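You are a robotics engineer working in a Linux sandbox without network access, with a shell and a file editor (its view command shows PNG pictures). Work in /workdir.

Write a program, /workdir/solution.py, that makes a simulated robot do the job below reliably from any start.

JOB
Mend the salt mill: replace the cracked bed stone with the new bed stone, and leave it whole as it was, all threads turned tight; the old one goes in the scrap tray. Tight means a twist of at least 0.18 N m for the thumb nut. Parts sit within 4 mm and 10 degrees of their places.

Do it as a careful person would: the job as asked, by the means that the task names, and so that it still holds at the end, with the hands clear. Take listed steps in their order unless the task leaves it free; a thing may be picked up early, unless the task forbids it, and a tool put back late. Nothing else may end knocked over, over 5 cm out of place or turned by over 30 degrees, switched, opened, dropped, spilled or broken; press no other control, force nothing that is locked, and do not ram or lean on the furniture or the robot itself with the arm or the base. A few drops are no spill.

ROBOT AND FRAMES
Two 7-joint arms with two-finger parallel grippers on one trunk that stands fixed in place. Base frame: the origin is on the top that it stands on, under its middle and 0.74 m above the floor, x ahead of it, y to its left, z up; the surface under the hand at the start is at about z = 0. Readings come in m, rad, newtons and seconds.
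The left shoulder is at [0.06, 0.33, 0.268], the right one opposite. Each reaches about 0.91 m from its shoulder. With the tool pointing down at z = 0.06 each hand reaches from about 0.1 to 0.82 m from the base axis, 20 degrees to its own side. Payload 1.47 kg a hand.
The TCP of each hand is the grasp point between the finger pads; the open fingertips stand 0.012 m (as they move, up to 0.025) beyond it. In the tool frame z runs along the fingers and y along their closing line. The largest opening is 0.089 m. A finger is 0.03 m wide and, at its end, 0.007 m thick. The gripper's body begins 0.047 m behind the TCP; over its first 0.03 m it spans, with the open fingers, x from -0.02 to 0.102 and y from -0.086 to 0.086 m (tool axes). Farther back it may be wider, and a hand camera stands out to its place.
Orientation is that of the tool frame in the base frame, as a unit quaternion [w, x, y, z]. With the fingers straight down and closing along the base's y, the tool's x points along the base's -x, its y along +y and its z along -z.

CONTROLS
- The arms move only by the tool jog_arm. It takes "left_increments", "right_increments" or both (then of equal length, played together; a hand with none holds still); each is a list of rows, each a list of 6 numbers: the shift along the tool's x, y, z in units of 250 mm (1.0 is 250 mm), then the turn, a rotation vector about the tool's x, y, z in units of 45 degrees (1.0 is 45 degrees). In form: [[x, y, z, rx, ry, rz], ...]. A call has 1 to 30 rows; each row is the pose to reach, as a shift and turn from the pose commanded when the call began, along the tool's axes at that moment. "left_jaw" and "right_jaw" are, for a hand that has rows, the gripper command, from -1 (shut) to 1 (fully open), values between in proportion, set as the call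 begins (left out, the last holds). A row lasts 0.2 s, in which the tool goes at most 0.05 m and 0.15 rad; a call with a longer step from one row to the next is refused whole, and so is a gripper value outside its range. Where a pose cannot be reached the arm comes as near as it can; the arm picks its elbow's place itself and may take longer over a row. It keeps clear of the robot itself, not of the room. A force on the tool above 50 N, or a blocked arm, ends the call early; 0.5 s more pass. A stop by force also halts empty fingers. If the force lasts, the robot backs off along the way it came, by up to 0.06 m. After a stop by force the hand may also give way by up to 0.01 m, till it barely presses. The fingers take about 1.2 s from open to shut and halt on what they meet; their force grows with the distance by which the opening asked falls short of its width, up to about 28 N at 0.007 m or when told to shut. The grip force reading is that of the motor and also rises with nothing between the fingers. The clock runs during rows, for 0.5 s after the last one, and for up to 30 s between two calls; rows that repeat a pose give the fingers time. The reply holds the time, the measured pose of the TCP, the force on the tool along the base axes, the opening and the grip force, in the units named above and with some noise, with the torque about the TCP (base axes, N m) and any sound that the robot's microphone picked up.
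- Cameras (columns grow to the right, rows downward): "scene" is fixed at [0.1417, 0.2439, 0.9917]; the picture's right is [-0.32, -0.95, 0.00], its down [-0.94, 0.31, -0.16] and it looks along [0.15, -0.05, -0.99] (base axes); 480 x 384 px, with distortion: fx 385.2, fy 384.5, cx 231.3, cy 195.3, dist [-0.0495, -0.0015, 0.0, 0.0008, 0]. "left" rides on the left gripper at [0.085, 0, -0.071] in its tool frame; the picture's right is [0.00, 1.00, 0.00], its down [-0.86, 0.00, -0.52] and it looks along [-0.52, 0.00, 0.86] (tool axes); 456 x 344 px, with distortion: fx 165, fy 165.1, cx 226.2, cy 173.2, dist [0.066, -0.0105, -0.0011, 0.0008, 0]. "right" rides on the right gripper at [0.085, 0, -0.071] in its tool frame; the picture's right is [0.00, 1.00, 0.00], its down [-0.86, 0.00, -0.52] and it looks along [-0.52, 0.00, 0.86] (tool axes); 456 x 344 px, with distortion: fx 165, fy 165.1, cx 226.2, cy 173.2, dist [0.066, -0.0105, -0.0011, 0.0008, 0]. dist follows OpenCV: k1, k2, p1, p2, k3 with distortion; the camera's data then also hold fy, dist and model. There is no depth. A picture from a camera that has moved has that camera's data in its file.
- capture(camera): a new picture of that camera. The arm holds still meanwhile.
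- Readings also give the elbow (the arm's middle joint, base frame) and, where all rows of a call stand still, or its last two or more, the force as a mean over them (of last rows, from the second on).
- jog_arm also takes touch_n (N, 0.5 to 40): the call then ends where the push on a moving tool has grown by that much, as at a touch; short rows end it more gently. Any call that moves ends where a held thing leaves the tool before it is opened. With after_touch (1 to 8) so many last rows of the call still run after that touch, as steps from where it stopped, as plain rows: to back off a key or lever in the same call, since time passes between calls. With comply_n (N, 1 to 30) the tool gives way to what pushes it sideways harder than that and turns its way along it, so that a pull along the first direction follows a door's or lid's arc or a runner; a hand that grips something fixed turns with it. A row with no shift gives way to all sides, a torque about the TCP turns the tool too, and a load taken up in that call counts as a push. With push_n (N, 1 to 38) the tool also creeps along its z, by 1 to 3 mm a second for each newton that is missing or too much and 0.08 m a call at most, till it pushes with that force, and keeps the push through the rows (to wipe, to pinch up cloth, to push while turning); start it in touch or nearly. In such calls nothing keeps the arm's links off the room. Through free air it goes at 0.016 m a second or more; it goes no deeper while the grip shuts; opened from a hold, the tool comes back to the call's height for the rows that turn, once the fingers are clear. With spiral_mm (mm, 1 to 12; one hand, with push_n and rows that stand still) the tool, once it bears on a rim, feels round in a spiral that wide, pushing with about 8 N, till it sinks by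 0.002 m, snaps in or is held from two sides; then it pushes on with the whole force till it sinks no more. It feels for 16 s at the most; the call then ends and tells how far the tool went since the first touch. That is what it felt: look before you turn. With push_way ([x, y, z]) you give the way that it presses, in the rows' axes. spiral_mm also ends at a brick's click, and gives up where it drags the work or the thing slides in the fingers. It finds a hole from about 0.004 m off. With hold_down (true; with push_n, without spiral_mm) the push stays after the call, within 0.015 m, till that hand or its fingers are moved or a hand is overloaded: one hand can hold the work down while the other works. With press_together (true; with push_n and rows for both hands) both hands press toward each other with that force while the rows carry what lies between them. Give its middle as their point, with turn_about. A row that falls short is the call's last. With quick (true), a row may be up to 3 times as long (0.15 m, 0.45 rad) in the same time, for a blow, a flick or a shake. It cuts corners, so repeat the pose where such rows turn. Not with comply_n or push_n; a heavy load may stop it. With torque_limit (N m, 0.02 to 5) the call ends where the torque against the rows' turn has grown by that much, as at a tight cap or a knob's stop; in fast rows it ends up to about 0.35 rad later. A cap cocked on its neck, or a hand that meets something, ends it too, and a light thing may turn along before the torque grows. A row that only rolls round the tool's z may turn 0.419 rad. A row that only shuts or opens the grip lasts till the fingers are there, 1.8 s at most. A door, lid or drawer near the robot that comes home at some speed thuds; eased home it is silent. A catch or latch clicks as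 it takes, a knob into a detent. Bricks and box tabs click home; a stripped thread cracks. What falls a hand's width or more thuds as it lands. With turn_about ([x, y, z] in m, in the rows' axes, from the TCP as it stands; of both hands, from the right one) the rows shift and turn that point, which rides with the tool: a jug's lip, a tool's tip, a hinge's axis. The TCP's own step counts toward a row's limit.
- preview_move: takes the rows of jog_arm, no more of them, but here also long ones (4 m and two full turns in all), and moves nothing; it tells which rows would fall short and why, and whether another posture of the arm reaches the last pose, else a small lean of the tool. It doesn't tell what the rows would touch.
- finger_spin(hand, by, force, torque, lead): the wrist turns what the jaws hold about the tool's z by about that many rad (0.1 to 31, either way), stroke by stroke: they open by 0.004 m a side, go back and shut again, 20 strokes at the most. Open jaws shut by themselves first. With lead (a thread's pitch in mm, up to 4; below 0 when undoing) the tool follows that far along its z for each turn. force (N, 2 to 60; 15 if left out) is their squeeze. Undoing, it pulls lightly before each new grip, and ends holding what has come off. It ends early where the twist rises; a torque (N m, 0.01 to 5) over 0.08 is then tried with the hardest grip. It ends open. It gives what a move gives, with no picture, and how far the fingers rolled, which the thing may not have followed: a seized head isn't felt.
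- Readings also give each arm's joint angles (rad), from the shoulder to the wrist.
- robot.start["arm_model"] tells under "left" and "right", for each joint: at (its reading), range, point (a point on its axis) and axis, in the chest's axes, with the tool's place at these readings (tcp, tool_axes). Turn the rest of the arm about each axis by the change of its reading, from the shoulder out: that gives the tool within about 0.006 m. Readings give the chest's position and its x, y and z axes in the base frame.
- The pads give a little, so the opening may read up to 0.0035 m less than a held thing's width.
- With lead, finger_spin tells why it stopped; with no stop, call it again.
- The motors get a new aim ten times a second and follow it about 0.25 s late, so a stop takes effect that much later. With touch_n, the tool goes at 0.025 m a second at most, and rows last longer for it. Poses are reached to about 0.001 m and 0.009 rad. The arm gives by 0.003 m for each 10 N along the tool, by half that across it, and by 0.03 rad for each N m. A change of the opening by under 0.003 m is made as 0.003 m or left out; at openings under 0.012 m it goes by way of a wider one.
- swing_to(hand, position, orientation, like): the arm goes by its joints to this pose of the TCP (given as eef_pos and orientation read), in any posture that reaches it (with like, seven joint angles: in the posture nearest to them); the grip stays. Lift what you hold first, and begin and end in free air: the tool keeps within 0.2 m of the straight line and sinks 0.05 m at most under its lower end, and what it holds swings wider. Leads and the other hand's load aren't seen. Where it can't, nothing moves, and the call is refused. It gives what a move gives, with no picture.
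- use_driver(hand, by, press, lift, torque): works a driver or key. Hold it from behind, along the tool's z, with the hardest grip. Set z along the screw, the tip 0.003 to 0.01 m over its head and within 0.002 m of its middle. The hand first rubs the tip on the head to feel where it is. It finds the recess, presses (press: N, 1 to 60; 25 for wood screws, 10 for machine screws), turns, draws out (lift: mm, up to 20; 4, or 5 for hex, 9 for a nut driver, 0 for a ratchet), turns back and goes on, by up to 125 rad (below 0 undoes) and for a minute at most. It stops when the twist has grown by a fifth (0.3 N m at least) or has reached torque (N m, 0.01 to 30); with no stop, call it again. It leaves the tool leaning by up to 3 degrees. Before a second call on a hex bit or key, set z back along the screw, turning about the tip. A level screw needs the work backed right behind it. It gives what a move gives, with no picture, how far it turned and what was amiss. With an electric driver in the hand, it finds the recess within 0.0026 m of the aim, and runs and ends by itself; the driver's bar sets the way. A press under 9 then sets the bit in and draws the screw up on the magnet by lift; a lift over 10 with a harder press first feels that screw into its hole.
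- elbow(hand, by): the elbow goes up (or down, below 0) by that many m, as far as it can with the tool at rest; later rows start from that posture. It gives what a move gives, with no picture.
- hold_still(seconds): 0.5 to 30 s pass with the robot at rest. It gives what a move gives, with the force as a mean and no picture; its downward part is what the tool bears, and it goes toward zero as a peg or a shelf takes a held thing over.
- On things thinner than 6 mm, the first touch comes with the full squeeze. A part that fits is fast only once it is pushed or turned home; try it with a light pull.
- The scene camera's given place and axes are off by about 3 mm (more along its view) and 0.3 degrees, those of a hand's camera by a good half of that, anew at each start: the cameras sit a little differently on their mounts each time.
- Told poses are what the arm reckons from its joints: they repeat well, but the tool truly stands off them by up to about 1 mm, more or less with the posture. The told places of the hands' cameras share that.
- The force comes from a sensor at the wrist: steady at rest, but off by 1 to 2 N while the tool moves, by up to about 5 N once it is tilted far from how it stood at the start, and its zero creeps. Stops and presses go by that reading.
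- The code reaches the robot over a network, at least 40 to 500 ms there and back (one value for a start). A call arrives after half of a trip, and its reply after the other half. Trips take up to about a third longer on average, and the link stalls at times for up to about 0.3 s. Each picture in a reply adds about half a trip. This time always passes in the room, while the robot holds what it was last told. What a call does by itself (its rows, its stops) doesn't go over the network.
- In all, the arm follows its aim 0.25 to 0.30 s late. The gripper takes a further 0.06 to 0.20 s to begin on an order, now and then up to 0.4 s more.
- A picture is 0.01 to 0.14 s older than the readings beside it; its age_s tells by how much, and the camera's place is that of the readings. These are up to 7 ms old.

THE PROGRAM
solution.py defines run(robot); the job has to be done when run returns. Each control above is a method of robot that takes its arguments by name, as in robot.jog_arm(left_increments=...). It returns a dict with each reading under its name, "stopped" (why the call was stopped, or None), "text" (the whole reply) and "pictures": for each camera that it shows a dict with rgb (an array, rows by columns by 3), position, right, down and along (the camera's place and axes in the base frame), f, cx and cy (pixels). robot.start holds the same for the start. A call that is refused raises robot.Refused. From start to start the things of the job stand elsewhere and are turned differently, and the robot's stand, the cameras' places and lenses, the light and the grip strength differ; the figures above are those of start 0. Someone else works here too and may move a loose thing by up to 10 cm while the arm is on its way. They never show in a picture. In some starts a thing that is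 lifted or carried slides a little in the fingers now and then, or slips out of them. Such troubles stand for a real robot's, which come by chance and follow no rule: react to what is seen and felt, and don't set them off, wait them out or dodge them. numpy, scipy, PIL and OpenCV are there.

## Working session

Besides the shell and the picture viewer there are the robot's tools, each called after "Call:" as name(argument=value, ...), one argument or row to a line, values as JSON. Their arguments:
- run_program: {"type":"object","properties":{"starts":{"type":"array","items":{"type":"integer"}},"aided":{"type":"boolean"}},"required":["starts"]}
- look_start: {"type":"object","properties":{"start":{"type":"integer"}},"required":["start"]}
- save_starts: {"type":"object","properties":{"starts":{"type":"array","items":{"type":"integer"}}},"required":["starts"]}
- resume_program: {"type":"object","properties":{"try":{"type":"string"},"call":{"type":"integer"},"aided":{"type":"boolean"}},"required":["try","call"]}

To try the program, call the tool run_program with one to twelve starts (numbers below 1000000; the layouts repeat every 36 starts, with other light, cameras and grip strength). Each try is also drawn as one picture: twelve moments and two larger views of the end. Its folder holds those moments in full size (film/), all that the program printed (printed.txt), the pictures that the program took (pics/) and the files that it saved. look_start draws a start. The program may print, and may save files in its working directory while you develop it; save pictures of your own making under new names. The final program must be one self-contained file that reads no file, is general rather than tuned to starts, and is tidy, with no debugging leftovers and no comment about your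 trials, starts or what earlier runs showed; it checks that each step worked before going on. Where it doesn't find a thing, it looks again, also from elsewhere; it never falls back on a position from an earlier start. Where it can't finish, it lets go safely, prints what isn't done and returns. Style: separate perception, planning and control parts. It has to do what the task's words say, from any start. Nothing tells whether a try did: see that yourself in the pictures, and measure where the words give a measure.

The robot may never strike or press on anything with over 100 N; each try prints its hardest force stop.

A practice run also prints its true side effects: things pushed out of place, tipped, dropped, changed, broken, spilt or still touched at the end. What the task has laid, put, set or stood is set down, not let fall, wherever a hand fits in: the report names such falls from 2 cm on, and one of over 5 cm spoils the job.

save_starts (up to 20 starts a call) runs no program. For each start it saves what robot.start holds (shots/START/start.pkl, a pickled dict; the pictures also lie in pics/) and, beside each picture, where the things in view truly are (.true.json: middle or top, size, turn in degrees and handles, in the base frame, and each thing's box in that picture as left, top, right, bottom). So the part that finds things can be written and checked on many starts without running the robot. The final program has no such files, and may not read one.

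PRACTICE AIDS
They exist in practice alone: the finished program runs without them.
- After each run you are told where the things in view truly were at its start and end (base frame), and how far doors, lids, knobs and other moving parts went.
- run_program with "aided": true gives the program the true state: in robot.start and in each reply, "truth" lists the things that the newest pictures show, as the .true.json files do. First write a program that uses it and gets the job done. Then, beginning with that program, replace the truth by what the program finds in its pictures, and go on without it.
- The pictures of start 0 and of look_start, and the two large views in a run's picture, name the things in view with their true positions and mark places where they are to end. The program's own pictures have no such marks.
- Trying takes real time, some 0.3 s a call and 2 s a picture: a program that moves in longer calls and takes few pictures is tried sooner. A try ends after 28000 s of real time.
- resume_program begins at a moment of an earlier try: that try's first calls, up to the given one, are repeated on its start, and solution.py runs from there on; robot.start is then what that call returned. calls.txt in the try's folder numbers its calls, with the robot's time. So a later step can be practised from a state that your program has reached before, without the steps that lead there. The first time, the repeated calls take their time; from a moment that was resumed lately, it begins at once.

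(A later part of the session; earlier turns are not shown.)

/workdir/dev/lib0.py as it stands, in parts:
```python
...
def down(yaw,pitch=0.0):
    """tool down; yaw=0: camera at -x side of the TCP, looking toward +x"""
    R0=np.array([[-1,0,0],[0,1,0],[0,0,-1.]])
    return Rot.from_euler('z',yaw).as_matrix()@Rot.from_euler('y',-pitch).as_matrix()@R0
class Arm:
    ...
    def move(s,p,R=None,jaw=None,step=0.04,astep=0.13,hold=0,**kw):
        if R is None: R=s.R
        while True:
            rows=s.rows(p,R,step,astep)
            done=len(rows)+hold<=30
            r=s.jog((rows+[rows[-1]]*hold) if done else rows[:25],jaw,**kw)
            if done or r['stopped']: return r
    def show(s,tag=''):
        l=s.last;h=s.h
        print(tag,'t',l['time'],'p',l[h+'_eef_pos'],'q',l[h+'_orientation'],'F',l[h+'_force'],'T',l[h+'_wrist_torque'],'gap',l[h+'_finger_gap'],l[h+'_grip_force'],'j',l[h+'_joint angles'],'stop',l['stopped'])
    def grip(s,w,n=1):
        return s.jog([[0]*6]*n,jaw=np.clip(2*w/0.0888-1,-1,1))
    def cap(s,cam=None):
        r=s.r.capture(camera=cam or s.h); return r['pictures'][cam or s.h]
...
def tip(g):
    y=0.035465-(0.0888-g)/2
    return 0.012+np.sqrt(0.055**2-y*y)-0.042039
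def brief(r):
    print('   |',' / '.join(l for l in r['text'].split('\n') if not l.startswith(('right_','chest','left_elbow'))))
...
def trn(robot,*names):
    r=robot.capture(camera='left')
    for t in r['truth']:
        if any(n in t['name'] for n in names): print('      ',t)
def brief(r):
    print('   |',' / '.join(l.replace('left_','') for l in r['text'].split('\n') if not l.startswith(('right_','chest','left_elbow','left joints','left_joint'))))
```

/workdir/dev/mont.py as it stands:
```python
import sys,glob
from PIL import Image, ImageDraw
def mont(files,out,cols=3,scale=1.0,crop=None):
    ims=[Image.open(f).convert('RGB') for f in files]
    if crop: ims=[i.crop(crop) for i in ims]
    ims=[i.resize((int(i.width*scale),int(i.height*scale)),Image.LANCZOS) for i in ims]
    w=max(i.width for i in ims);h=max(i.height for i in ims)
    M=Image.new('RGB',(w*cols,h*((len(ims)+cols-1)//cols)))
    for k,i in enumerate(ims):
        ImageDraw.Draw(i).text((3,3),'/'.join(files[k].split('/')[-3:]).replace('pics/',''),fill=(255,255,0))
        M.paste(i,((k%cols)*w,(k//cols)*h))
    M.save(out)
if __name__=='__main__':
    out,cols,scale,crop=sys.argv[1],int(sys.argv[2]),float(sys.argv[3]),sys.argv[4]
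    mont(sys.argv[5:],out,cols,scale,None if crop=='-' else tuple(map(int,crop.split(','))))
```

View /workdir/dev/v.png

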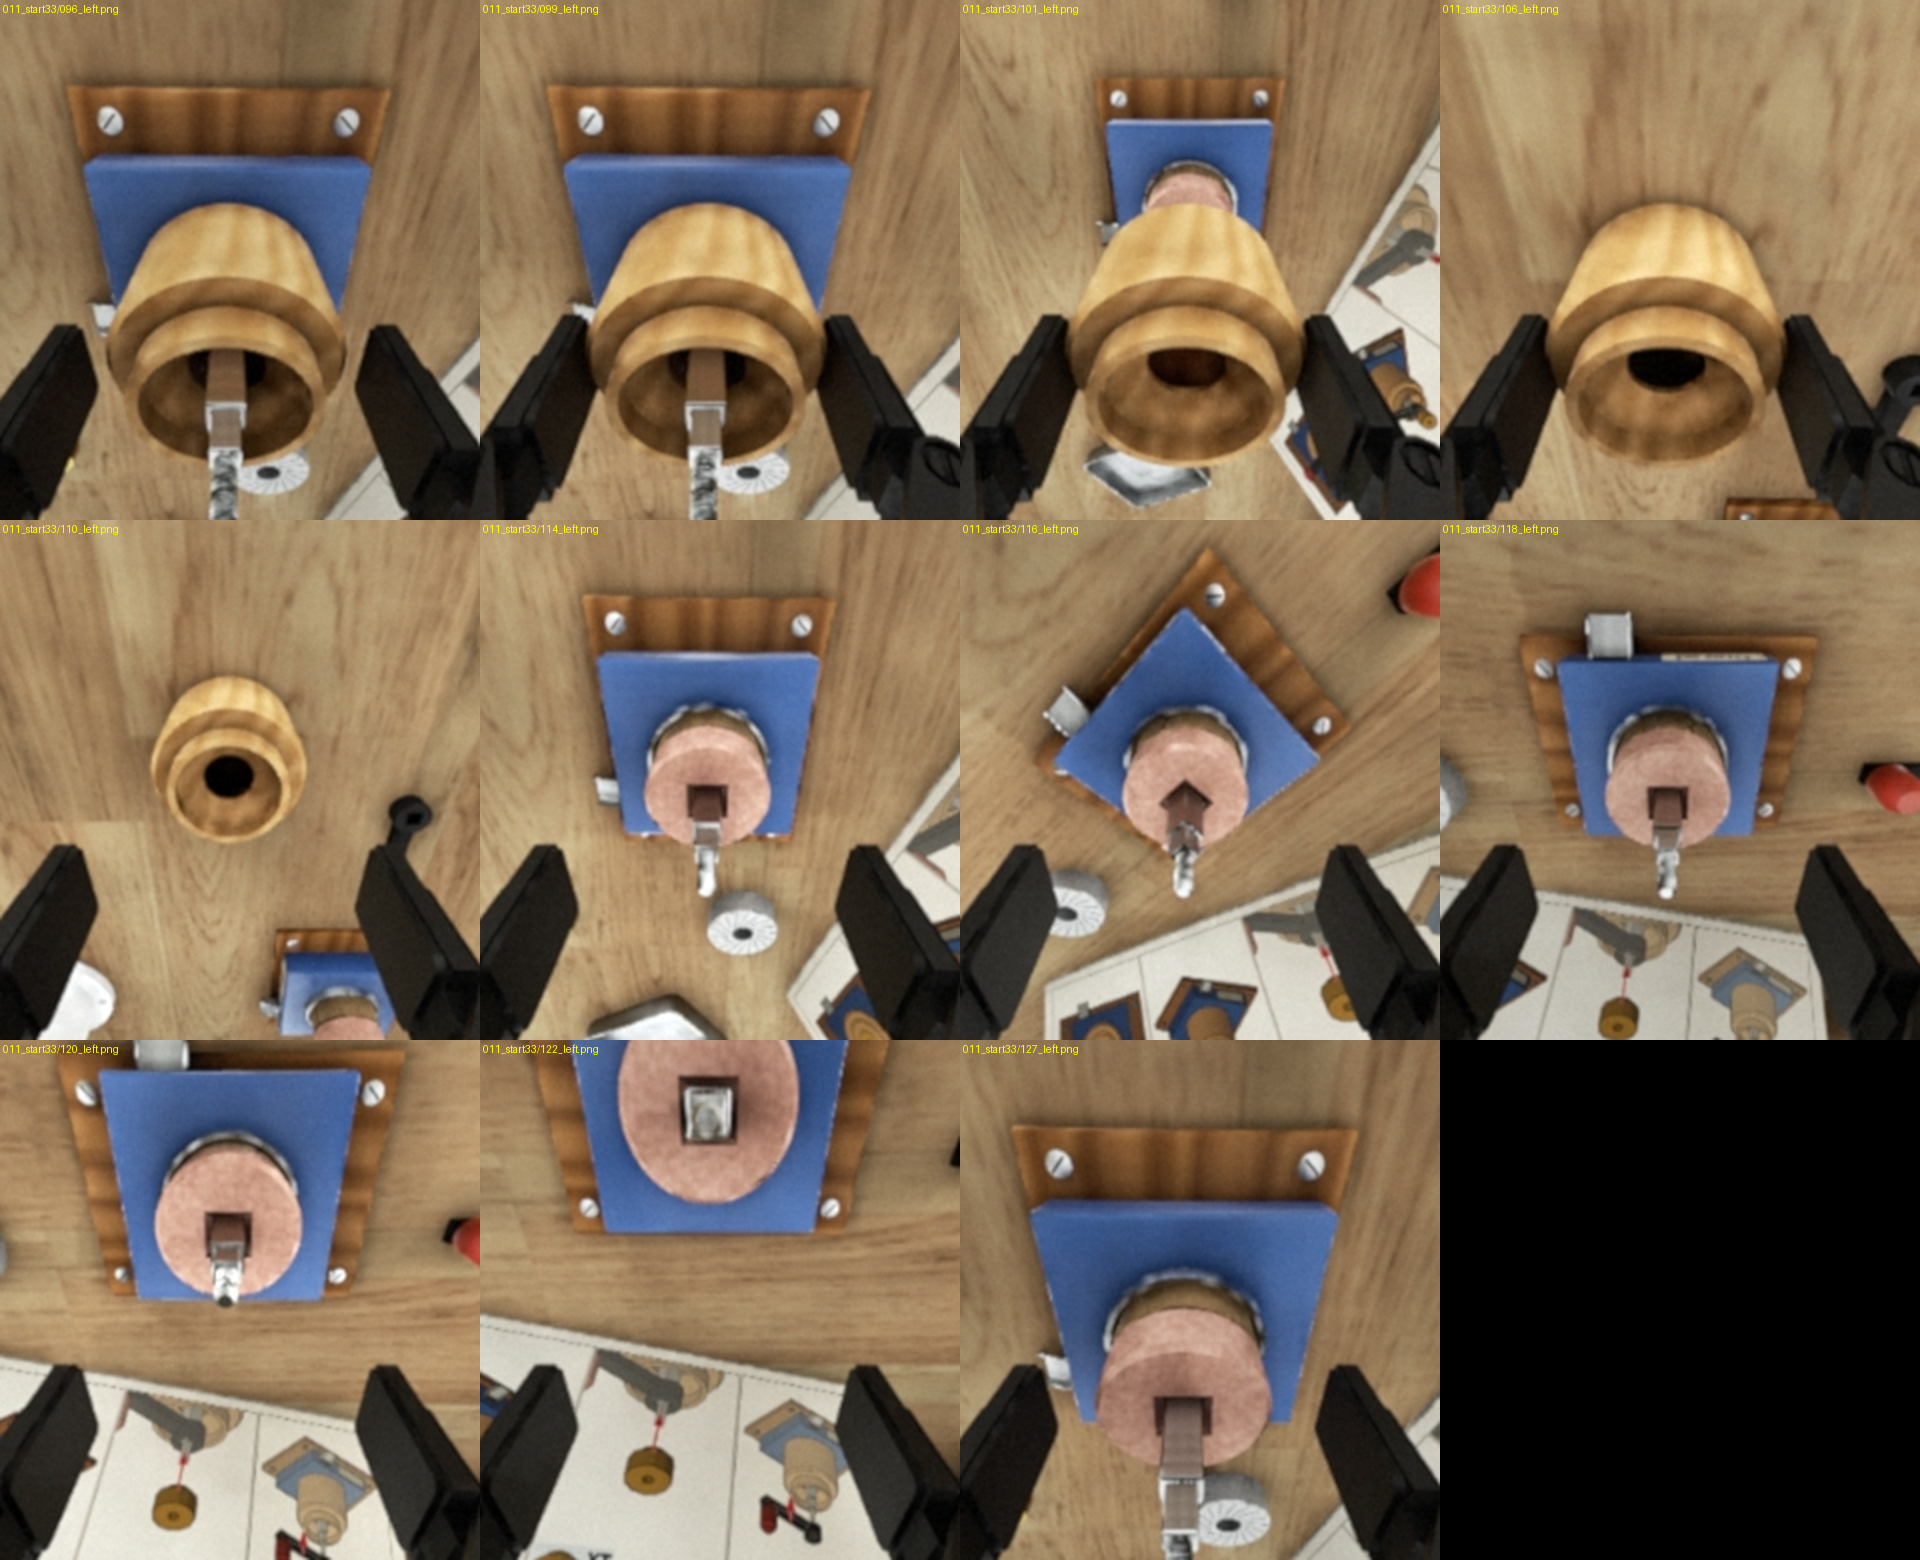

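```bash
cd /workdir && cat >> dev/lib0.py <<'E'
def tilt_pose(xy,zc,yaw,th,d=0.005,gap=0.056):
    R=down(yaw,-th); u=down(yaw)[:,0]
    return np.array([xy[0],xy[1],zc])-d*u-R@np.array([-0.015,0,tip(gap)]),R
E
cat > dev/e2.py <<'E'
def run(robot):
    L=Arm(robot,'left'); Rt=Arm(robot,'right')
    R=down(-np.pi/2)
    r=L.move([0.34,0.35,0.073],R,step=0.004,touch_n=4,hold=2,jaw=0.7); brief(r)
    L.grip(0); brief(L.last)
    trn(robot,'runner')
    r=L.move(L.p+[0,0,0.09],R,step=0.005,touch_n=10); brief(r)
    trn(robot,'runner')
    if r['stopped']: return
    L.move([0.34,0.35,0.21],R)
    L.move([0.13,0.62,0.21],R)
    L.move([0.13,0.62,0.04],R)
    r=L.move([0.13,0.62,0.02],R,step=0.002,touch_n=3); brief(r)
    L.grip(0.09); L.move([0.13,0.62,0.06],R); trn(robot,'runner')
    L.move([0.07,0.62,0.06]+np.array([0.06,-0.075,0]),R); L.cap()
    L.move([0.13,0.62,0.2],R)
    L.move([0.34,0.35,0.2],R,jaw=1)
    L.move([0.34,0.35,0.085],R); L.cap()
    L.move([0.34,0.35,0.14],R)
    p,R=tilt_pose([0.34,0.35],0.12,-np.pi/2,np.radians(35))
    L.move(p,R); L.show(); L.cap()
    L.move(p-[0,0,0.06],R,jaw=0.37,step=0.005,touch_n=3); brief(L.last); L.cap()
    r=L.move(p-[0,0,0.1],R,step=0.002,touch_n=3); brief(r); print('corner',L.p+R@[-0.015,0,tip(r['left_finger_gap'])]); L.cap()
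E
cat dev/lib0.py dev/e2.py > solution.py
```

```text
(no output)
```

Call:
resume_program(
  try="011_start33",
  call=106,
  aided=true,
)

```text
start 33: the program ran to its end; ended at 414 s after 25 calls; force stops 0; side effects: none; picture: runs/012_start33/film.png
truly, at the start (base frame, m): new bed stone middle [0.368, 0.191, 0.01], turned 87.0 degrees; runner stone middle [0.34, 0.35, 0.056], turned -90.0 degrees; wooden hopper middle [0.34, 0.35, 0.057], turned -90.0 degrees; mill crank middle [0.34, 0.315, 0.106], turned -90.0 degrees; thumb nut middle [0.34, 0.35, 0.108], turned -90.0 degrees; scrap top [0.287, -0.007, 0.004], turned -60.0 degrees; scrap tray middle [0.287, -0.007, 0.01], turned -60.0 degrees; leaflet middle [0.565, 0.251, 0.133], turned -104.0 degrees
truly, at the end (base frame, m): new bed stone middle [0.368, 0.191, 0.01], turned 87.0 degrees; runner stone middle [0.131, 0.621, 0.01], turned -90.0 degrees; wooden hopper middle [0.24, 0.601, 0.031], turned -90.0 degrees; mill crank middle [0.36, 0.517, 0.018], turned -90.0 degrees; thumb nut middle [0.221, 0.2, 0.008], turned -88.0 degrees; cracked bed stone middle [0.34, 0.35, 0.036], turned -90.0 degrees; scrap top [0.287, -0.007, 0.004], turned -60.0 degrees; leaflet middle [0.565, 0.251, 0.133], turned -104.0 degrees; scrap tray middle [0.287, -0.007, 0.01], turned -60.0 degrees; salt crock middle [0.62, 0.62, 0.059], turned -90.0 degrees
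   | time: 376.3 / eef_pos: [0.34, 0.3499, 0.0726] / orientation: [-0.001, 0.708, 0.706, 0.001] / force: [-0.7, 0.2, 0.4] / mean force: [-0.59, 0.09, 0.34] / wrist_torque: [-0.01, -0.1, -0.02] / finger_gap: 0.076 / grip_force: 0.0
   | time: 378.5 / eef_pos: [0.3401, 0.3499, 0.0728] / orientation: [-0.001, 0.708, 0.706, 0.001] / force: [-0.8, -0.3, 1.0] / mean force: [-0.64, 0.07, 0.66] / wrist_torque: [-0.02, -0.09, -0.02] / finger_gap: 0.0552 / grip_force: 27.4
       {'name': 'runner stone', 'centre': [0.341, 0.35, 0.056], 'size': [0.055, 0.055, 0.02], 'yaw': -90.0, 'tilt': 0, 'foot_top_z': [0.046, 0.066]}
   | time: 383.2 / eef_pos: [0.3406, 0.3499, 0.1628] / orientation: [0.001, 0.705, 0.709, -0.002] / force: [-0.8, 0.0, -0.9] / wrist_torque: [0.01, -0.11, -0.01] / finger_gap: 0.0552 / grip_force: 27.8
       {'name': 'runner stone', 'centre': [0.341, 0.35, 0.146], 'size': [0.055, 0.055, 0.02], 'yaw': -90.0, 'tilt': 0, 'foot_top_z': [0.136, 0.156]}
   | time: 391.2 / eef_pos: [0.1302, 0.6206, 0.0269] / orientation: [-0.001, 0.706, 0.708, 0.001] / force: [-1.1, -0.1, 0.3] / wrist_torque: [0.04, -0.08, -0.02] / finger_gap: 0.0552 / grip_force: 27.2 / stopped in row 9 (left hand): the force on the tool changed by as much as was asked; the commanded pose now lies on the row's line, as far along as the tool got
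       {'name': 'runner stone', 'centre': [0.131, 0.621, 0.01], 'size': [0.055, 0.055, 0.02], 'yaw': -90.0, 'tilt': 0, 'foot_top_z': [0.0, 0.02]}
 t 406.2 p [0.3404, 0.3444, 0.1458] q [-0.213, 0.674, 0.675, 0.212] F [-1.0, 0.2, 0.5] T [-0.05, -0.13, -0.13] gap 0.0888 0.0 j [-0.183, -0.452, 0.538, 2.742, -0.419, 1.023, 2.121] stop None
   | time: 409.6 / eef_pos: [0.3398, 0.3451, 0.0858] / orientation: [-0.212, 0.675, 0.675, 0.21] / force: [-1.2, 0.4, 0.4] / wrist_torque: [-0.07, -0.15, -0.14] / finger_gap: 0.0609 / grip_force: 0.0
   | time: 413.9 / eef_pos: [0.3404, 0.3452, 0.0573] / orientation: [-0.215, 0.674, 0.673, 0.214] / force: [-1.2, 0.5, 1.2] / wrist_torque: [-0.08, -0.06, -0.11] / finger_gap: 0.0609 / grip_force: 1.3 / stopped in row 16 (left hand): the force on the tool changed by as much as was asked; the commanded pose now lies on the row's line, as far along as the tool got
corner [0.3404     0.34471591 0.03183965]
```

```bash
cd /workdir && d=$(ls -d runs/* | tail -1); head -4 $d/printed.txt | cut -c1-400; tail -1 $d/calls.txt; python3 dev/mont.py dev/v.png 4 2.0 110,40,350,300 $(ls $d/pics/*_left.png | tail -8)
```

```text
   | time: 376.3 / eef_pos: [0.34, 0.3499, 0.0726] / orientation: [-0.001, 0.708, 0.706, 0.001] / force: [-0.7, 0.2, 0.4] / mean force: [-0.59, 0.09, 0.34] / wrist_torque: [-0.01, -0.1, -0.02] / finger_gap: 0.076 / grip_force: 0.0
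   | time: 378.5 / eef_pos: [0.3401, 0.3499, 0.0728] / orientation: [-0.001, 0.708, 0.706, 0.001] / force: [-0.8, -0.3, 1.0] / mean force: [-0.64, 0.07, 0.66] / wrist_torque: [-0.02, -0.09, -0.02] / finger_gap: 0.0552 / grip_force: 27.4
       {'name': 'runner stone', 'centre': [0.341, 0.35, 0.056], 'size': [0.055, 0.055, 0.02], 'yaw': -90.0, 'tilt': 0, 'foot_top_z': [0.046, 0.066]}
   | time: 383.2 / eef_pos: [0.3406, 0.3499, 0.1628] / orientation: [0.001, 0.705, 0.709, -0.002] / force: [-0.8, 0.0, -0.9] / wrist_torque: [0.01, -0.11, -0.01] / finger_gap: 0.0552 / grip_force: 27.8
131 414.1 s capture
```

View /workdir/dev/v.png

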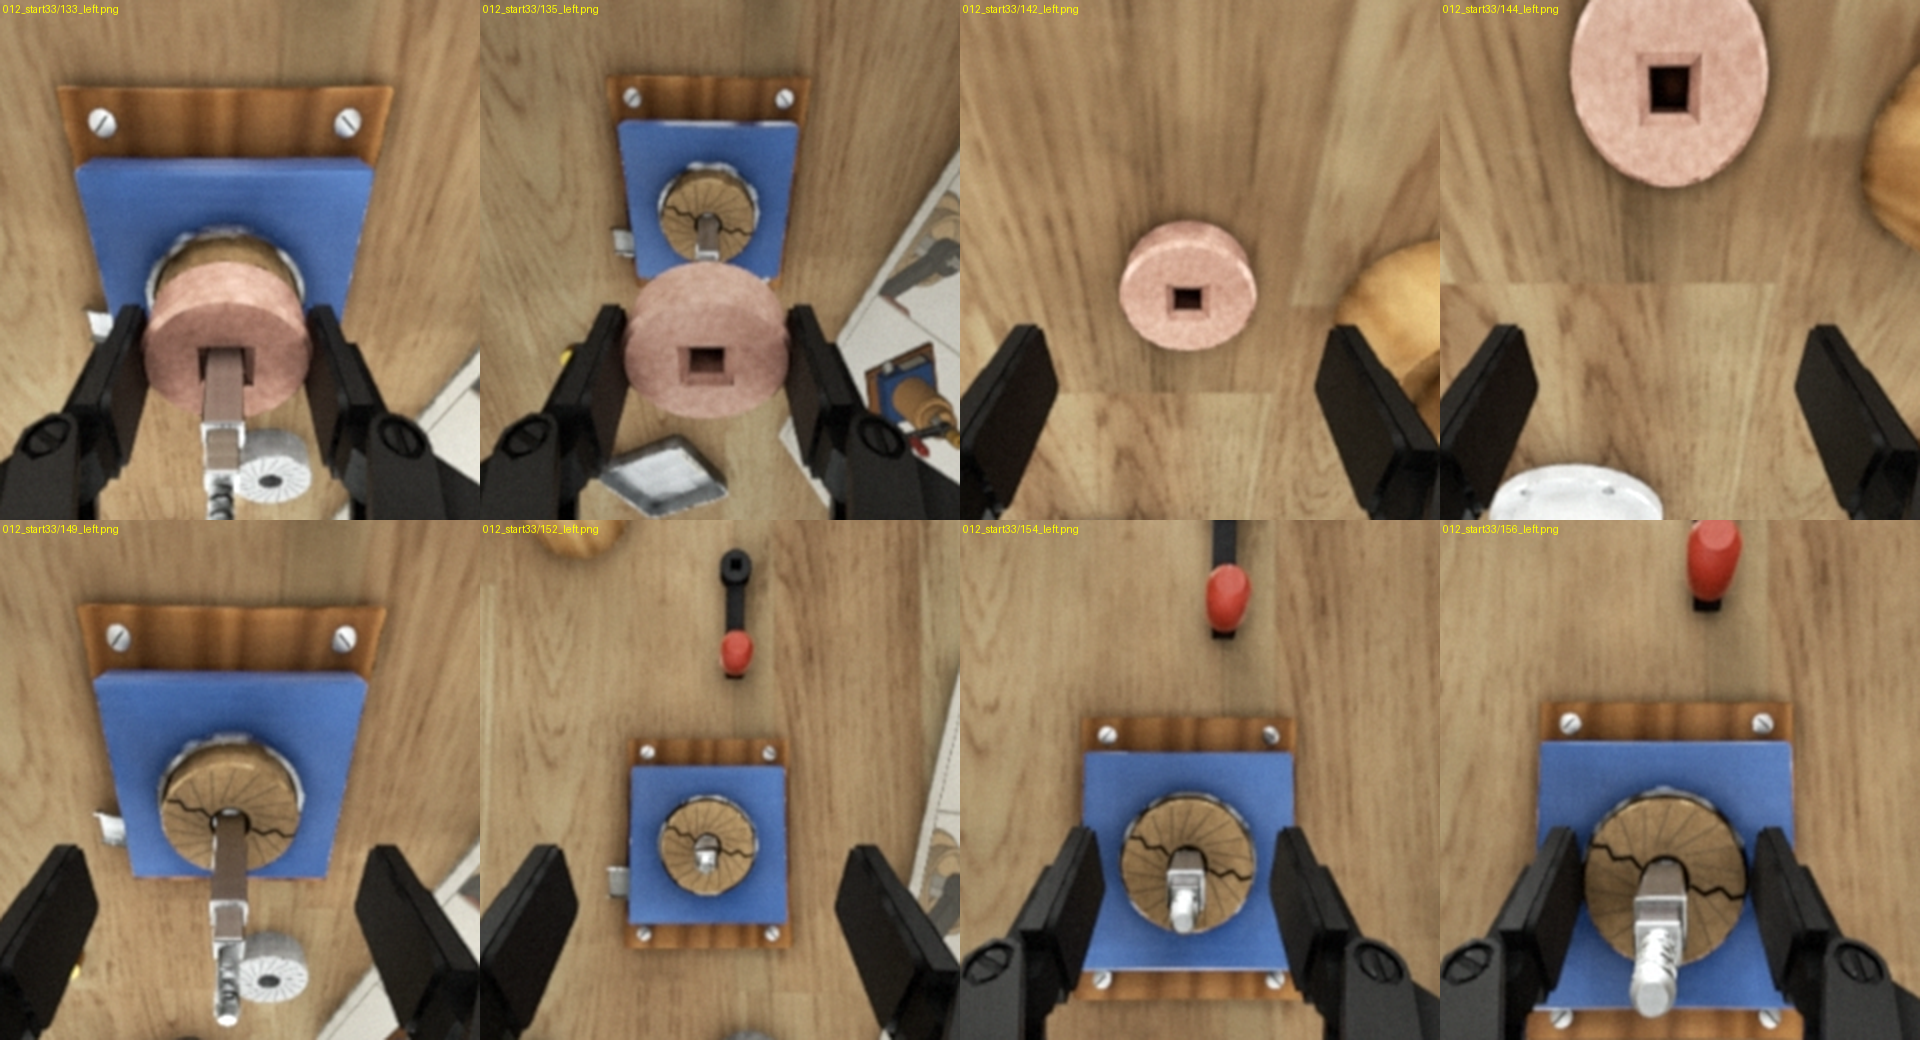

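```bash
cd /workdir && cat > dev/e2.py <<'E'
def run(robot):
    L=Arm(robot,'left'); Rt=Arm(robot,'right')
    Y=-np.pi/2; TH=np.radians(35)
    p,R=tilt_pose([0.34,0.35],0.034,Y,TH)
    L.move(p,R,hold=2)
    L.grip(0); brief(L.last)
    trn(robot,'cracked')
    r=L.move(L.p+[0,0,0.11],R,step=0.005,touch_n=10); brief(r)
    trn(robot,'cracked')
    if r['stopped']: return
    p,R=tilt_pose([0.287,-0.007],0.012,Y,TH)
    L.move(p+[0,0,0.13],R); L.cap()
    L.move(p+[0,0,0.015],R)
    r=L.move(p-[0,0,0.01],R,step=0.002,touch_n=3); brief(r)
    L.grip(0.07); L.move(L.p+[0,0,0.08],R); trn(robot,'cracked')
    p,R=tilt_pose([0.34,0.35],0.13,Y,TH)
    L.move(p-[0,0.3,0],R); L.move(p,R,jaw=1); L.cap()
    L.move([0.34,0.35,0.13],down(Y))
    L.move([0.34,0.35,0.08],down(Y)); L.cap()
    L.move([0.34,0.35,0.14],down(Y))
    p,R=tilt_pose([0.368,0.191],0.008,Y,TH)
    L.move(p+[0,0,0.14],R); L.cap(); L.move(p+[0,0,0.03],R);  L.cap()
    L.move(p,R,hold=2); L.cap(); L.grip(0); brief(L.last); trn(robot,'new')
    L.move(p+[0,0,0.13],R); trn(robot,'new')
    p,R=tilt_pose([0.34,0.35],0.034,Y,TH)
    L.move(p+[0,0,0.10],R,hold=2); trn(robot,'new')
    r=L.move(p-[0,0,0.003],R,step=0.004,touch_n=4); brief(r); trn(robot,'new')
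E
cat dev/lib0.py dev/e2.py > solution.py
```

```text
(no output)
```

Call:
resume_program(
  try="012_start33",
  call=131,
  aided=true,
)

```text
start 33: the program did not end by itself; ended at 24483 s after 26212 calls; force stops 0; side effects: sm bed is still touched; picture: runs/013_start33/film.png
truly, at the start (base frame, m): new bed stone middle [0.368, 0.191, 0.01], turned 87.0 degrees; runner stone middle [0.34, 0.35, 0.056], turned -90.0 degrees; wooden hopper middle [0.34, 0.35, 0.057], turned -90.0 degrees; mill crank middle [0.34, 0.315, 0.106], turned -90.0 degrees; thumb nut middle [0.34, 0.35, 0.108], turned -90.0 degrees; scrap top [0.287, -0.007, 0.004], turned -60.0 degrees; scrap tray middle [0.287, -0.007, 0.01], turned -60.0 degrees; leaflet middle [0.565, 0.251, 0.133], turned -104.0 degrees
truly, at the end (base frame, m): new bed stone middle [0.368, 0.191, 0.13], turned 79.0 degrees; runner stone middle [0.131, 0.621, 0.01], turned -90.0 degrees; wooden hopper middle [0.24, 0.601, 0.031], turned -90.0 degrees; mill crank middle [0.36, 0.517, 0.018], turned -90.0 degrees; thumb nut middle [0.221, 0.2, 0.008], turned -88.0 degrees; cracked bed stone middle [0.287, -0.006, 0.014], turned -90.0 degrees; leaflet middle [0.565, 0.251, 0.133], turned -104.0 degrees; scrap tray middle [0.287, -0.007, 0.01], turned -60.0 degrees
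   | time: 417.3 / eef_pos: [0.3395, 0.3444, 0.0603] / orientation: [-0.211, 0.675, 0.674, 0.212] / force: [-0.6, 0.3, 0.6] / mean force: [-0.89, 0.38, 0.72] / wrist_torque: [-0.1, -0.09, -0.1] / finger_gap: 0.0561 / grip_force: 27.4
       {'name': 'cracked bed stone', 'centre': [0.34, 0.35, 0.036], 'size': [0.056, 0.056, 0.02], 'yaw': -90.0, 'tilt': 0, 'foot_top_z': [0.026, 0.046]}
   | time: 422.8 / eef_pos: [0.3393, 0.3446, 0.1697] / orientation: [-0.212, 0.675, 0.674, 0.214] / force: [-1.2, 0.3, -0.8] / wrist_torque: [-0.06, -0.15, -0.15] / finger_gap: 0.0561 / grip_force: 27.4
       {'name': 'cracked bed stone', 'centre': [0.34, 0.35, 0.146], 'size': [0.056, 0.056, 0.02], 'yaw': -90.0, 'tilt': 0, 'foot_top_z': [0.136, 0.156]}
   | time: 430.8 / eef_pos: [0.2871, -0.0117, 0.0386] / orientation: [-0.213, 0.674, 0.675, 0.213] / force: [-1.3, 0.7, 1.0] / wrist_torque: [-0.12, -0.14, -0.12] / finger_gap: 0.0561 / grip_force: 27.9 / stopped in row 10 (left hand): the force on the tool changed by as much as was asked; the commanded pose now lies on the row's line, as far along as the tool got
       {'name': 'cracked bed stone', 'centre': [0.287, -0.006, 0.014], 'size': [0.056, 0.056, 0.02], 'yaw': -90.0, 'tilt': 0, 'foot_top_z': [0.004, 0.024]}
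   | time: 447.5 / eef_pos: [0.3682, 0.1857, 0.035] / orientation: [-0.21, 0.674, 0.675, 0.215] / force: [-1.2, 0.5, 1.0] / mean force: [-1.19, 0.37, 0.77] / wrist_torque: [-0.13, -0.14, -0.14] / finger_gap: 0.0561 / grip_force: 27.2
       {'name': 'new bed stone', 'centre': [0.368, 0.191, 0.01], 'size': [0.056, 0.056, 0.02], 'yaw': 87.0, 'tilt': 0, 'foot_top_z': [0.0, 0.02]}
       {'name': 'new bed stone', 'centre': [0.368, 0.191, 0.131], 'size': [0.056, 0.056, 0.02], 'yaw': 87.0, 'tilt': 0, 'foot_top_z': [0.121, 0.141]}
       {'name': 'new bed stone', 'centre': [0.368, 0.191, 0.132], 'size': [0.056, 0.056, 0.02], 'yaw': 87.0, 'tilt': 0, 'foot_top_z': [0.122, 0.142]}
```

```bash
cd /workdir && d=$(ls -d runs/* | tail -1); head -4 $d/printed.txt | cut -c1-400; tail -1 $d/calls.txt; python3 dev/mont.py dev/v.png 5 1.6 110,40,350,300 $(ls $d/pics/*_left.png | tail -13)
```

```text
   | time: 417.3 / eef_pos: [0.3395, 0.3444, 0.0603] / orientation: [-0.211, 0.675, 0.674, 0.212] / force: [-0.6, 0.3, 0.6] / mean force: [-0.89, 0.38, 0.72] / wrist_torque: [-0.1, -0.09, -0.1] / finger_gap: 0.0561 / grip_force: 27.4
       {'name': 'cracked bed stone', 'centre': [0.34, 0.35, 0.036], 'size': [0.056, 0.056, 0.02], 'yaw': -90.0, 'tilt': 0, 'foot_top_z': [0.026, 0.046]}
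   | time: 422.8 / eef_pos: [0.3393, 0.3446, 0.1697] / orientation: [-0.212, 0.675, 0.674, 0.214] / force: [-1.2, 0.3, -0.8] / wrist_torque: [-0.06, -0.15, -0.15] / finger_gap: 0.0561 / grip_force: 27.4
       {'name': 'cracked bed stone', 'centre': [0.34, 0.35, 0.146], 'size': [0.056, 0.056, 0.02], 'yaw': -90.0, 'tilt': 0, 'foot_top_z': [0.136, 0.156]}
26343 24482.8 s jog_arm
```

View /workdir/dev/v.png

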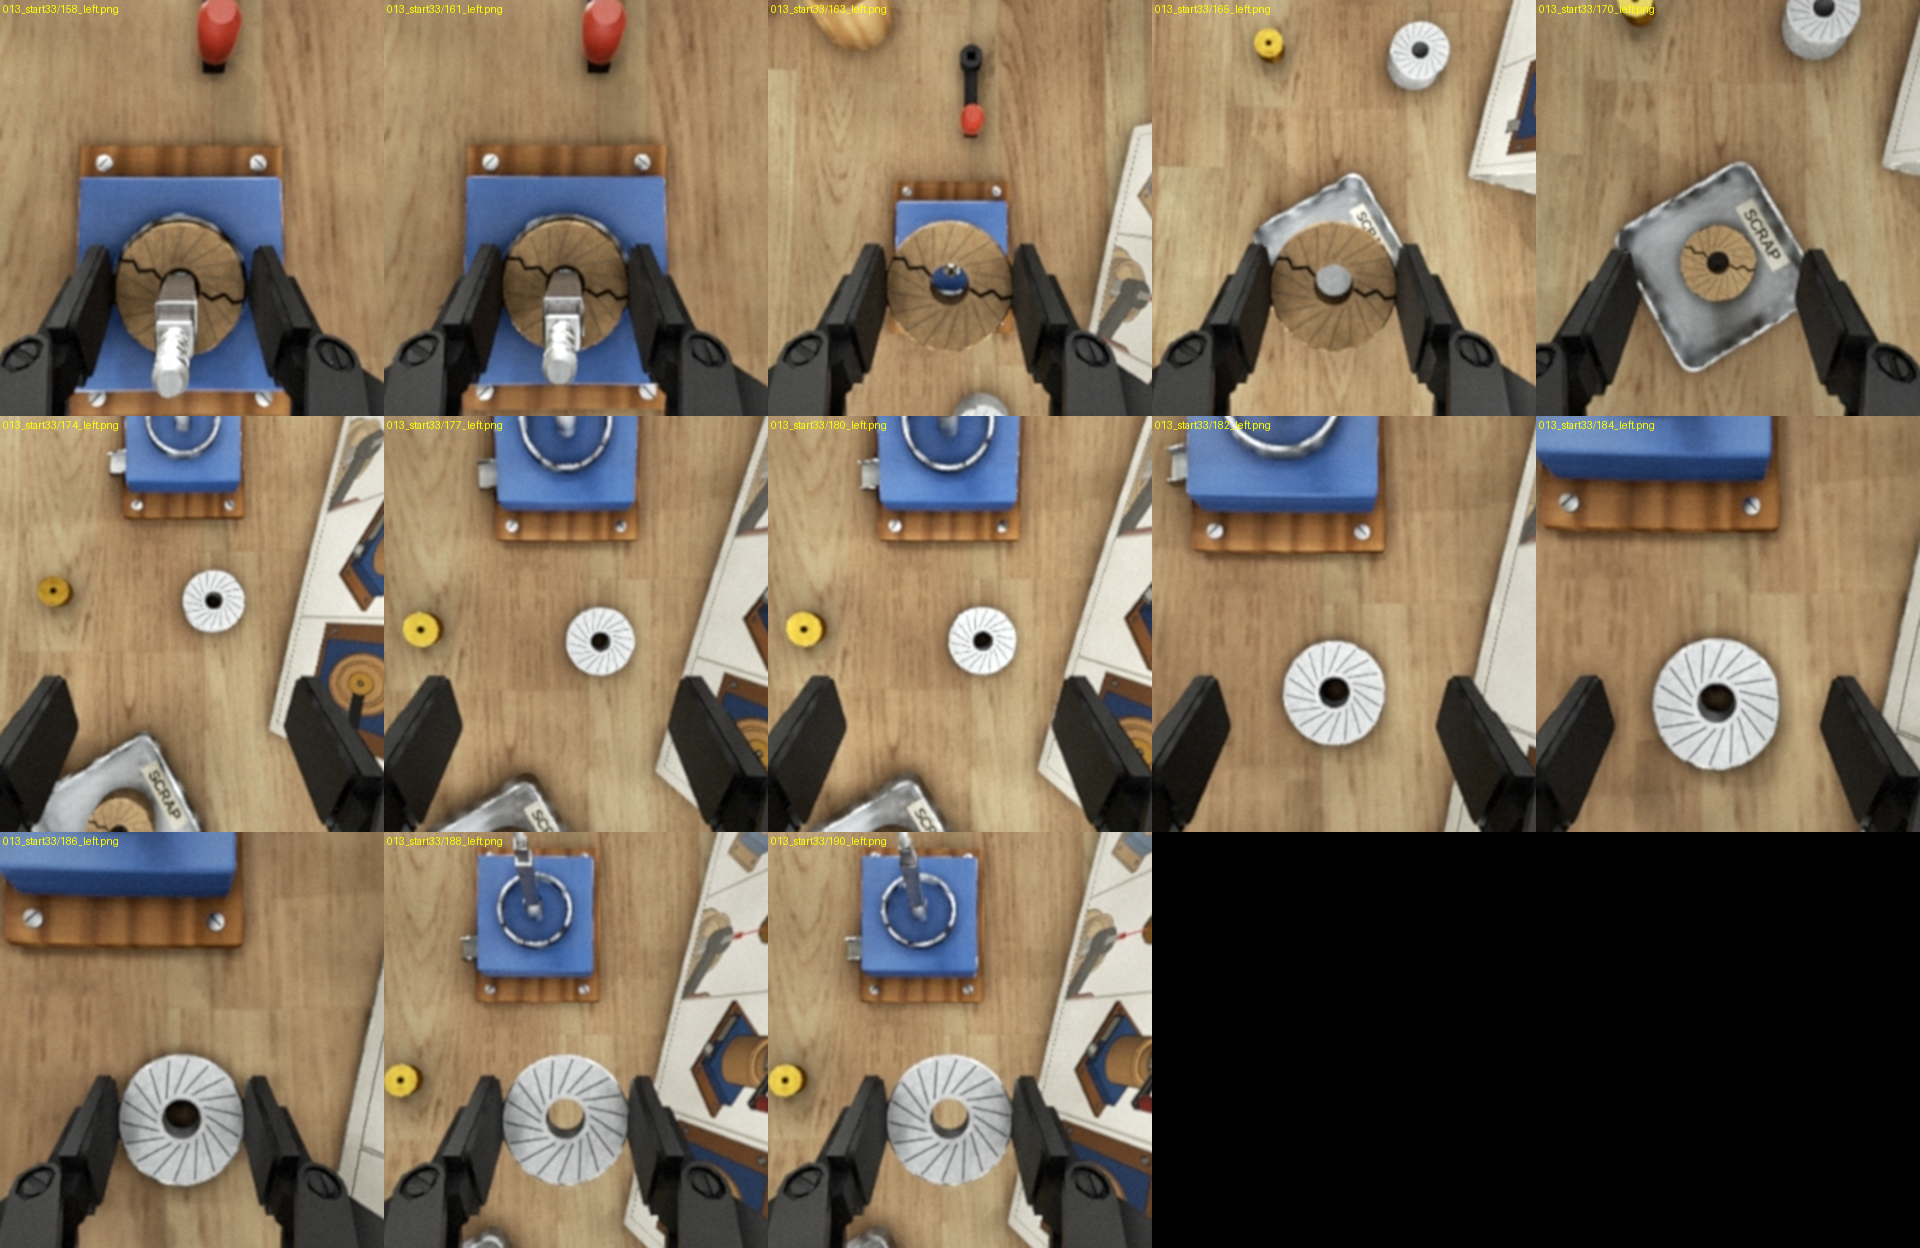

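```bash
cd /workdir; sed -n 140,185p runs/013_start33/calls.txt; tail -5 runs/013_start33/printed.txt | cut -c1-600; du -sh runs
```

```text
140 430.8 s jog_arm
141 432.1 s jog_arm
142 433.4 s jog_arm
143 433.6 s capture
144 435.0 s jog_arm
145 436.5 s jog_arm
146 436.6 s capture
147 437.6 s jog_arm
148 439.5 s jog_arm
149 439.7 s capture
150 440.7 s jog_arm
151 441.6 s jog_arm
152 441.8 s capture
153 443.2 s jog_arm
154 443.6 s capture
155 445.0 s jog_arm
156 445.1 s capture
157 447.5 s jog_arm
158 447.6 s capture
159 449.3 s jog_arm
160 449.4 s capture
161 450.4 s jog_arm
162 450.6 s capture
163 451.6 s jog_arm
164 452.6 s jog_arm
165 453.5 s jog_arm
166 454.4 s jog_arm
167 455.3 s jog_arm
168 456.2 s jog_arm
169 457.2 s jog_arm
170 458.1 s jog_arm
171 459.0 s jog_arm
172 459.9 s jog_arm
173 460.8 s jog_arm
174 461.7 s jog_arm
175 462.6 s jog_arm
176 463.6 s jog_arm
177 464.5 s jog_arm
178 465.4 s jog_arm
179 466.4 s jog_arm
180 467.3 s jog_arm
181 468.2 s jog_arm
182 469.1 s jog_arm
183 470.0 s jog_arm
184 470.9 s jog_arm
185 471.9 s jog_arm
       {'name': 'cracked bed stone', 'centre': [0.287, -0.006, 0.014], 'size': [0.056, 0.056, 0.02], 'yaw': -90.0, 'tilt': 0, 'foot_top_z': [0.004, 0.024]}
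   | time: 447.5 / eef_pos: [0.3682, 0.1857, 0.035] / orientation: [-0.21, 0.674, 0.675, 0.215] / force: [-1.2, 0.5, 1.0] / mean force: [-1.19, 0.37, 0.77] / wrist_torque: [-0.13, -0.14, -0.14] / finger_gap: 0.0561 / grip_force: 27.2
       {'name': 'new bed stone', 'centre': [0.368, 0.191, 0.01], 'size': [0.056, 0.056, 0.02], 'yaw': 87.0, 'tilt': 0, 'foot_top_z': [0.0, 0.02]}
       {'name': 'new bed stone', 'centre': [0.368, 0.191, 0.131], 'size': [0.056, 0.056, 0.02], 'yaw': 87.0, 'tilt': 0, 'foot_top_z': [0.121, 0.141]}
       {'name': 'new bed stone', 'centre': [0.368, 0.191, 0.132], 'size': [0.056, 0.056, 0.02], 'yaw': 87.0, 'tilt': 0, 'foot_top_z': [0.122, 0.142]}
66M	runs
```

View /workdir/runs/013_start33/film.png

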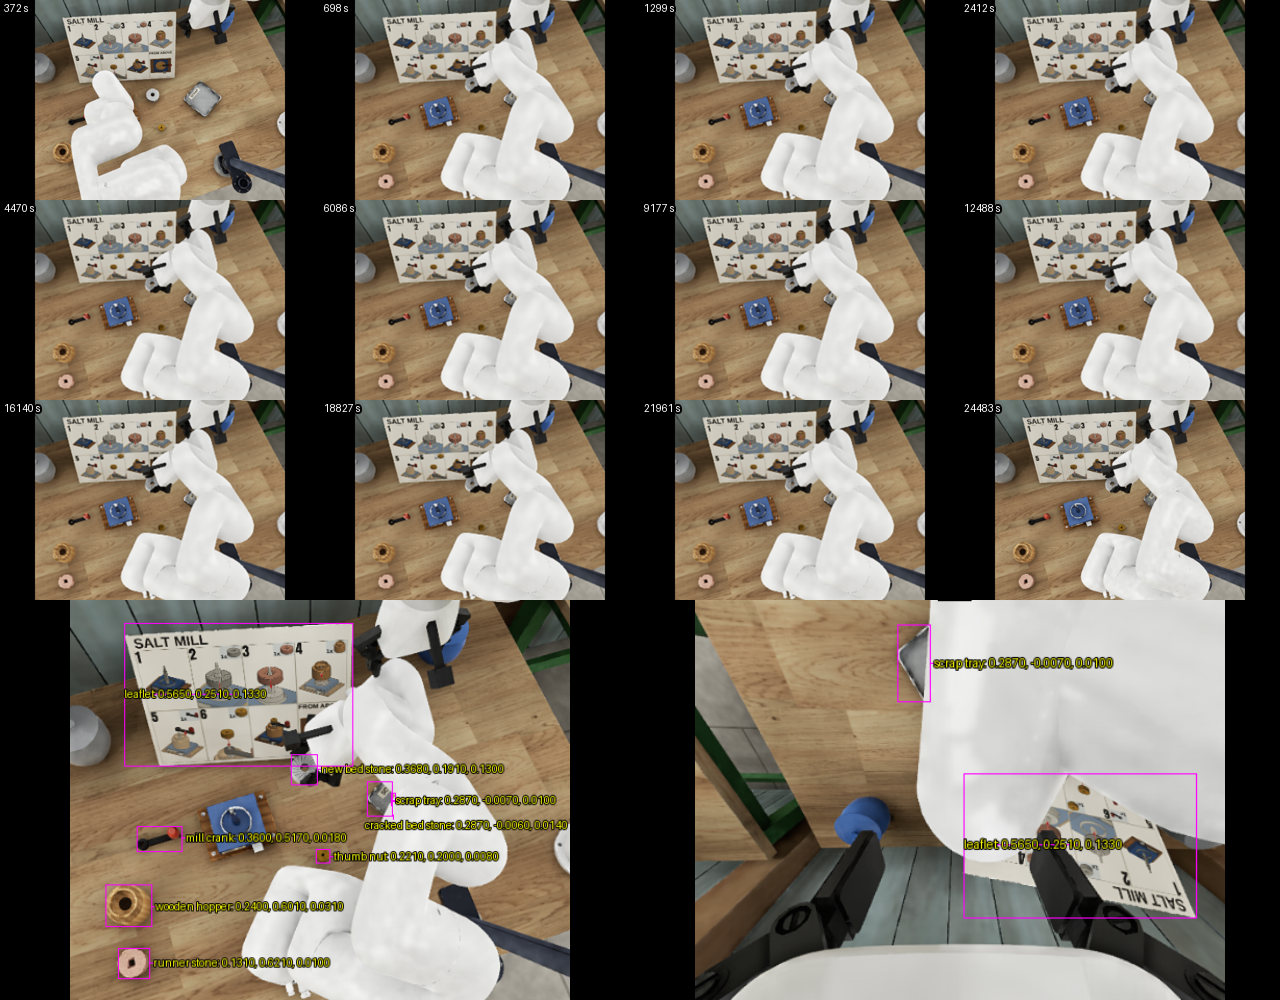

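```bash
cd /workdir && python3 - <<'E'
s=open('dev/lib0.py').read()
s=s.replace("""        while True:
            rows=s.rows(p,R,step,astep)""","""        for _ in range(4):
            rows=s.rows(p,R,step,astep)""")
s=s.replace("""            if done or r['stopped']: return r
""","""            if 'out of reach' in r['text']: raise RuntimeError(r['text'])
            if done or r['stopped']: return r
        raise RuntimeError('no headway')
""")
open('dev/lib0.py','w').write(s)
E
cat > dev/e2.py <<'E'
def pr(r):
    for t in r['truth']:
        if t['name'] in('new bed stone','runner stone','wooden hopper','mill crank','thumb nut'): print('      ',t['name'],t['centre'],t['yaw'],t['tilt'])
def run(robot):
    L=Arm(robot,'left'); Rt=Arm(robot,'right')
    Y=-np.pi/2; TH=np.radians(35)
    print(robot.preview_move(left_increments=L.rows(L.p+[0,0.1,0],L.R))['text'])
    Rt.move(Rt.p+[0,0,0.05]); Rt.move([0.3,-0.45,0.4]); L.last=Rt.last
    p,R=tilt_pose([0.34,0.35],0.034,Y,TH)
    L.move(p+[0,0,0.11],R); L.move(p+[0,0,0.102],R,hold=2); L.show(); trn(robot,'new')
    r=L.move(p-[0,0,0.003],R,step=0.004,touch_n=4); brief(r); trn(robot,'new')
    L.grip(0.07); L.move(L.p+[0,0,0.11]); trn(robot,'new')
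E
cat dev/lib0.py dev/e2.py > solution.py
```

```text
(no output)
```

Call:
resume_program(
  try="013_start33",
  call=160,
  aided=true,
)

```text
start 33: the program ran to its end; ended at 467 s after 11 calls; force stops 0; side effects: none; picture: runs/014_start33/film.png
truly, at the start (base frame, m): new bed stone middle [0.368, 0.191, 0.01], turned 87.0 degrees; runner stone middle [0.34, 0.35, 0.056], turned -90.0 degrees; wooden hopper middle [0.34, 0.35, 0.057], turned -90.0 degrees; mill crank middle [0.34, 0.315, 0.106], turned -90.0 degrees; thumb nut middle [0.34, 0.35, 0.108], turned -90.0 degrees; scrap top [0.287, -0.007, 0.004], turned -60.0 degrees; scrap tray middle [0.287, -0.007, 0.01], turned -60.0 degrees; leaflet middle [0.565, 0.251, 0.133], turned -104.0 degrees
truly, at the end (base frame, m): new bed stone middle [0.34, 0.349, 0.036], turned 87.0 degrees; runner stone middle [0.131, 0.621, 0.01], turned -90.0 degrees; wooden hopper middle [0.24, 0.601, 0.031], turned -90.0 degrees; mill crank middle [0.36, 0.517, 0.018], turned -90.0 degrees; thumb nut middle [0.221, 0.2, 0.008], turned -88.0 degrees; cracked bed stone middle [0.287, -0.006, 0.014], turned -90.0 degrees; scrap top [0.287, -0.007, 0.004], turned -60.0 degrees; leaflet middle [0.565, 0.251, 0.133], turned -104.0 degrees; scrap tray middle [0.287, -0.007, 0.01], turned -60.0 degrees; salt crock middle [0.62, 0.62, 0.059], turned -90.0 degrees
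left hand would fall short: row 1, 2, 3 (row 1: the arm would meet the other arm; short by 0.033 m and 0.0 rad; another posture of the arm reaches the last pose)
 t 457.3 p [0.3397, 0.3447, 0.1621] q [-0.214, 0.675, 0.673, 0.212] F [-0.8, 0.4, -0.8] T [-0.07, -0.09, -0.11] gap 0.0561 27.7 j [-0.648, -0.778, 1.011, 2.74, 0.04, 1.002, 1.709] stop None
       {'name': 'new bed stone', 'centre': [0.34, 0.35, 0.137], 'size': [0.056, 0.056, 0.02], 'yaw': 87.0, 'tilt': 1, 'foot_top_z': [0.127, 0.148]}
   | time: 463.9 / eef_pos: [0.3401, 0.3447, 0.0608] / orientation: [-0.209, 0.675, 0.675, 0.211] / force: [-1.2, 1.0, 0.9] / wrist_torque: [-0.1, -0.1, -0.1] / finger_gap: 0.0561 / grip_force: 27.3 / stopped in row 27 (left hand): the force on the tool changed by as much as was asked; the commanded pose now lies on the row's line, as far along as the tool got
       {'name': 'new bed stone', 'centre': [0.34, 0.349, 0.036], 'size': [0.056, 0.056, 0.02], 'yaw': 87.0, 'tilt': 0, 'foot_top_z': [0.026, 0.046]}
       {'name': 'new bed stone', 'centre': [0.34, 0.349, 0.036], 'size': [0.056, 0.056, 0.02], 'yaw': 87.0, 'tilt': 0, 'foot_top_z': [0.026, 0.046]}
```

```bash
cd /workdir; d=$(ls -d runs/* | tail -1); tail -1 $d/calls.txt; python3 dev/mont.py dev/v.png 3 2.6 110,40,350,300 $(ls $d/pics/*_left.png | tail -3)
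```

```text
171 467.1 s capture
```

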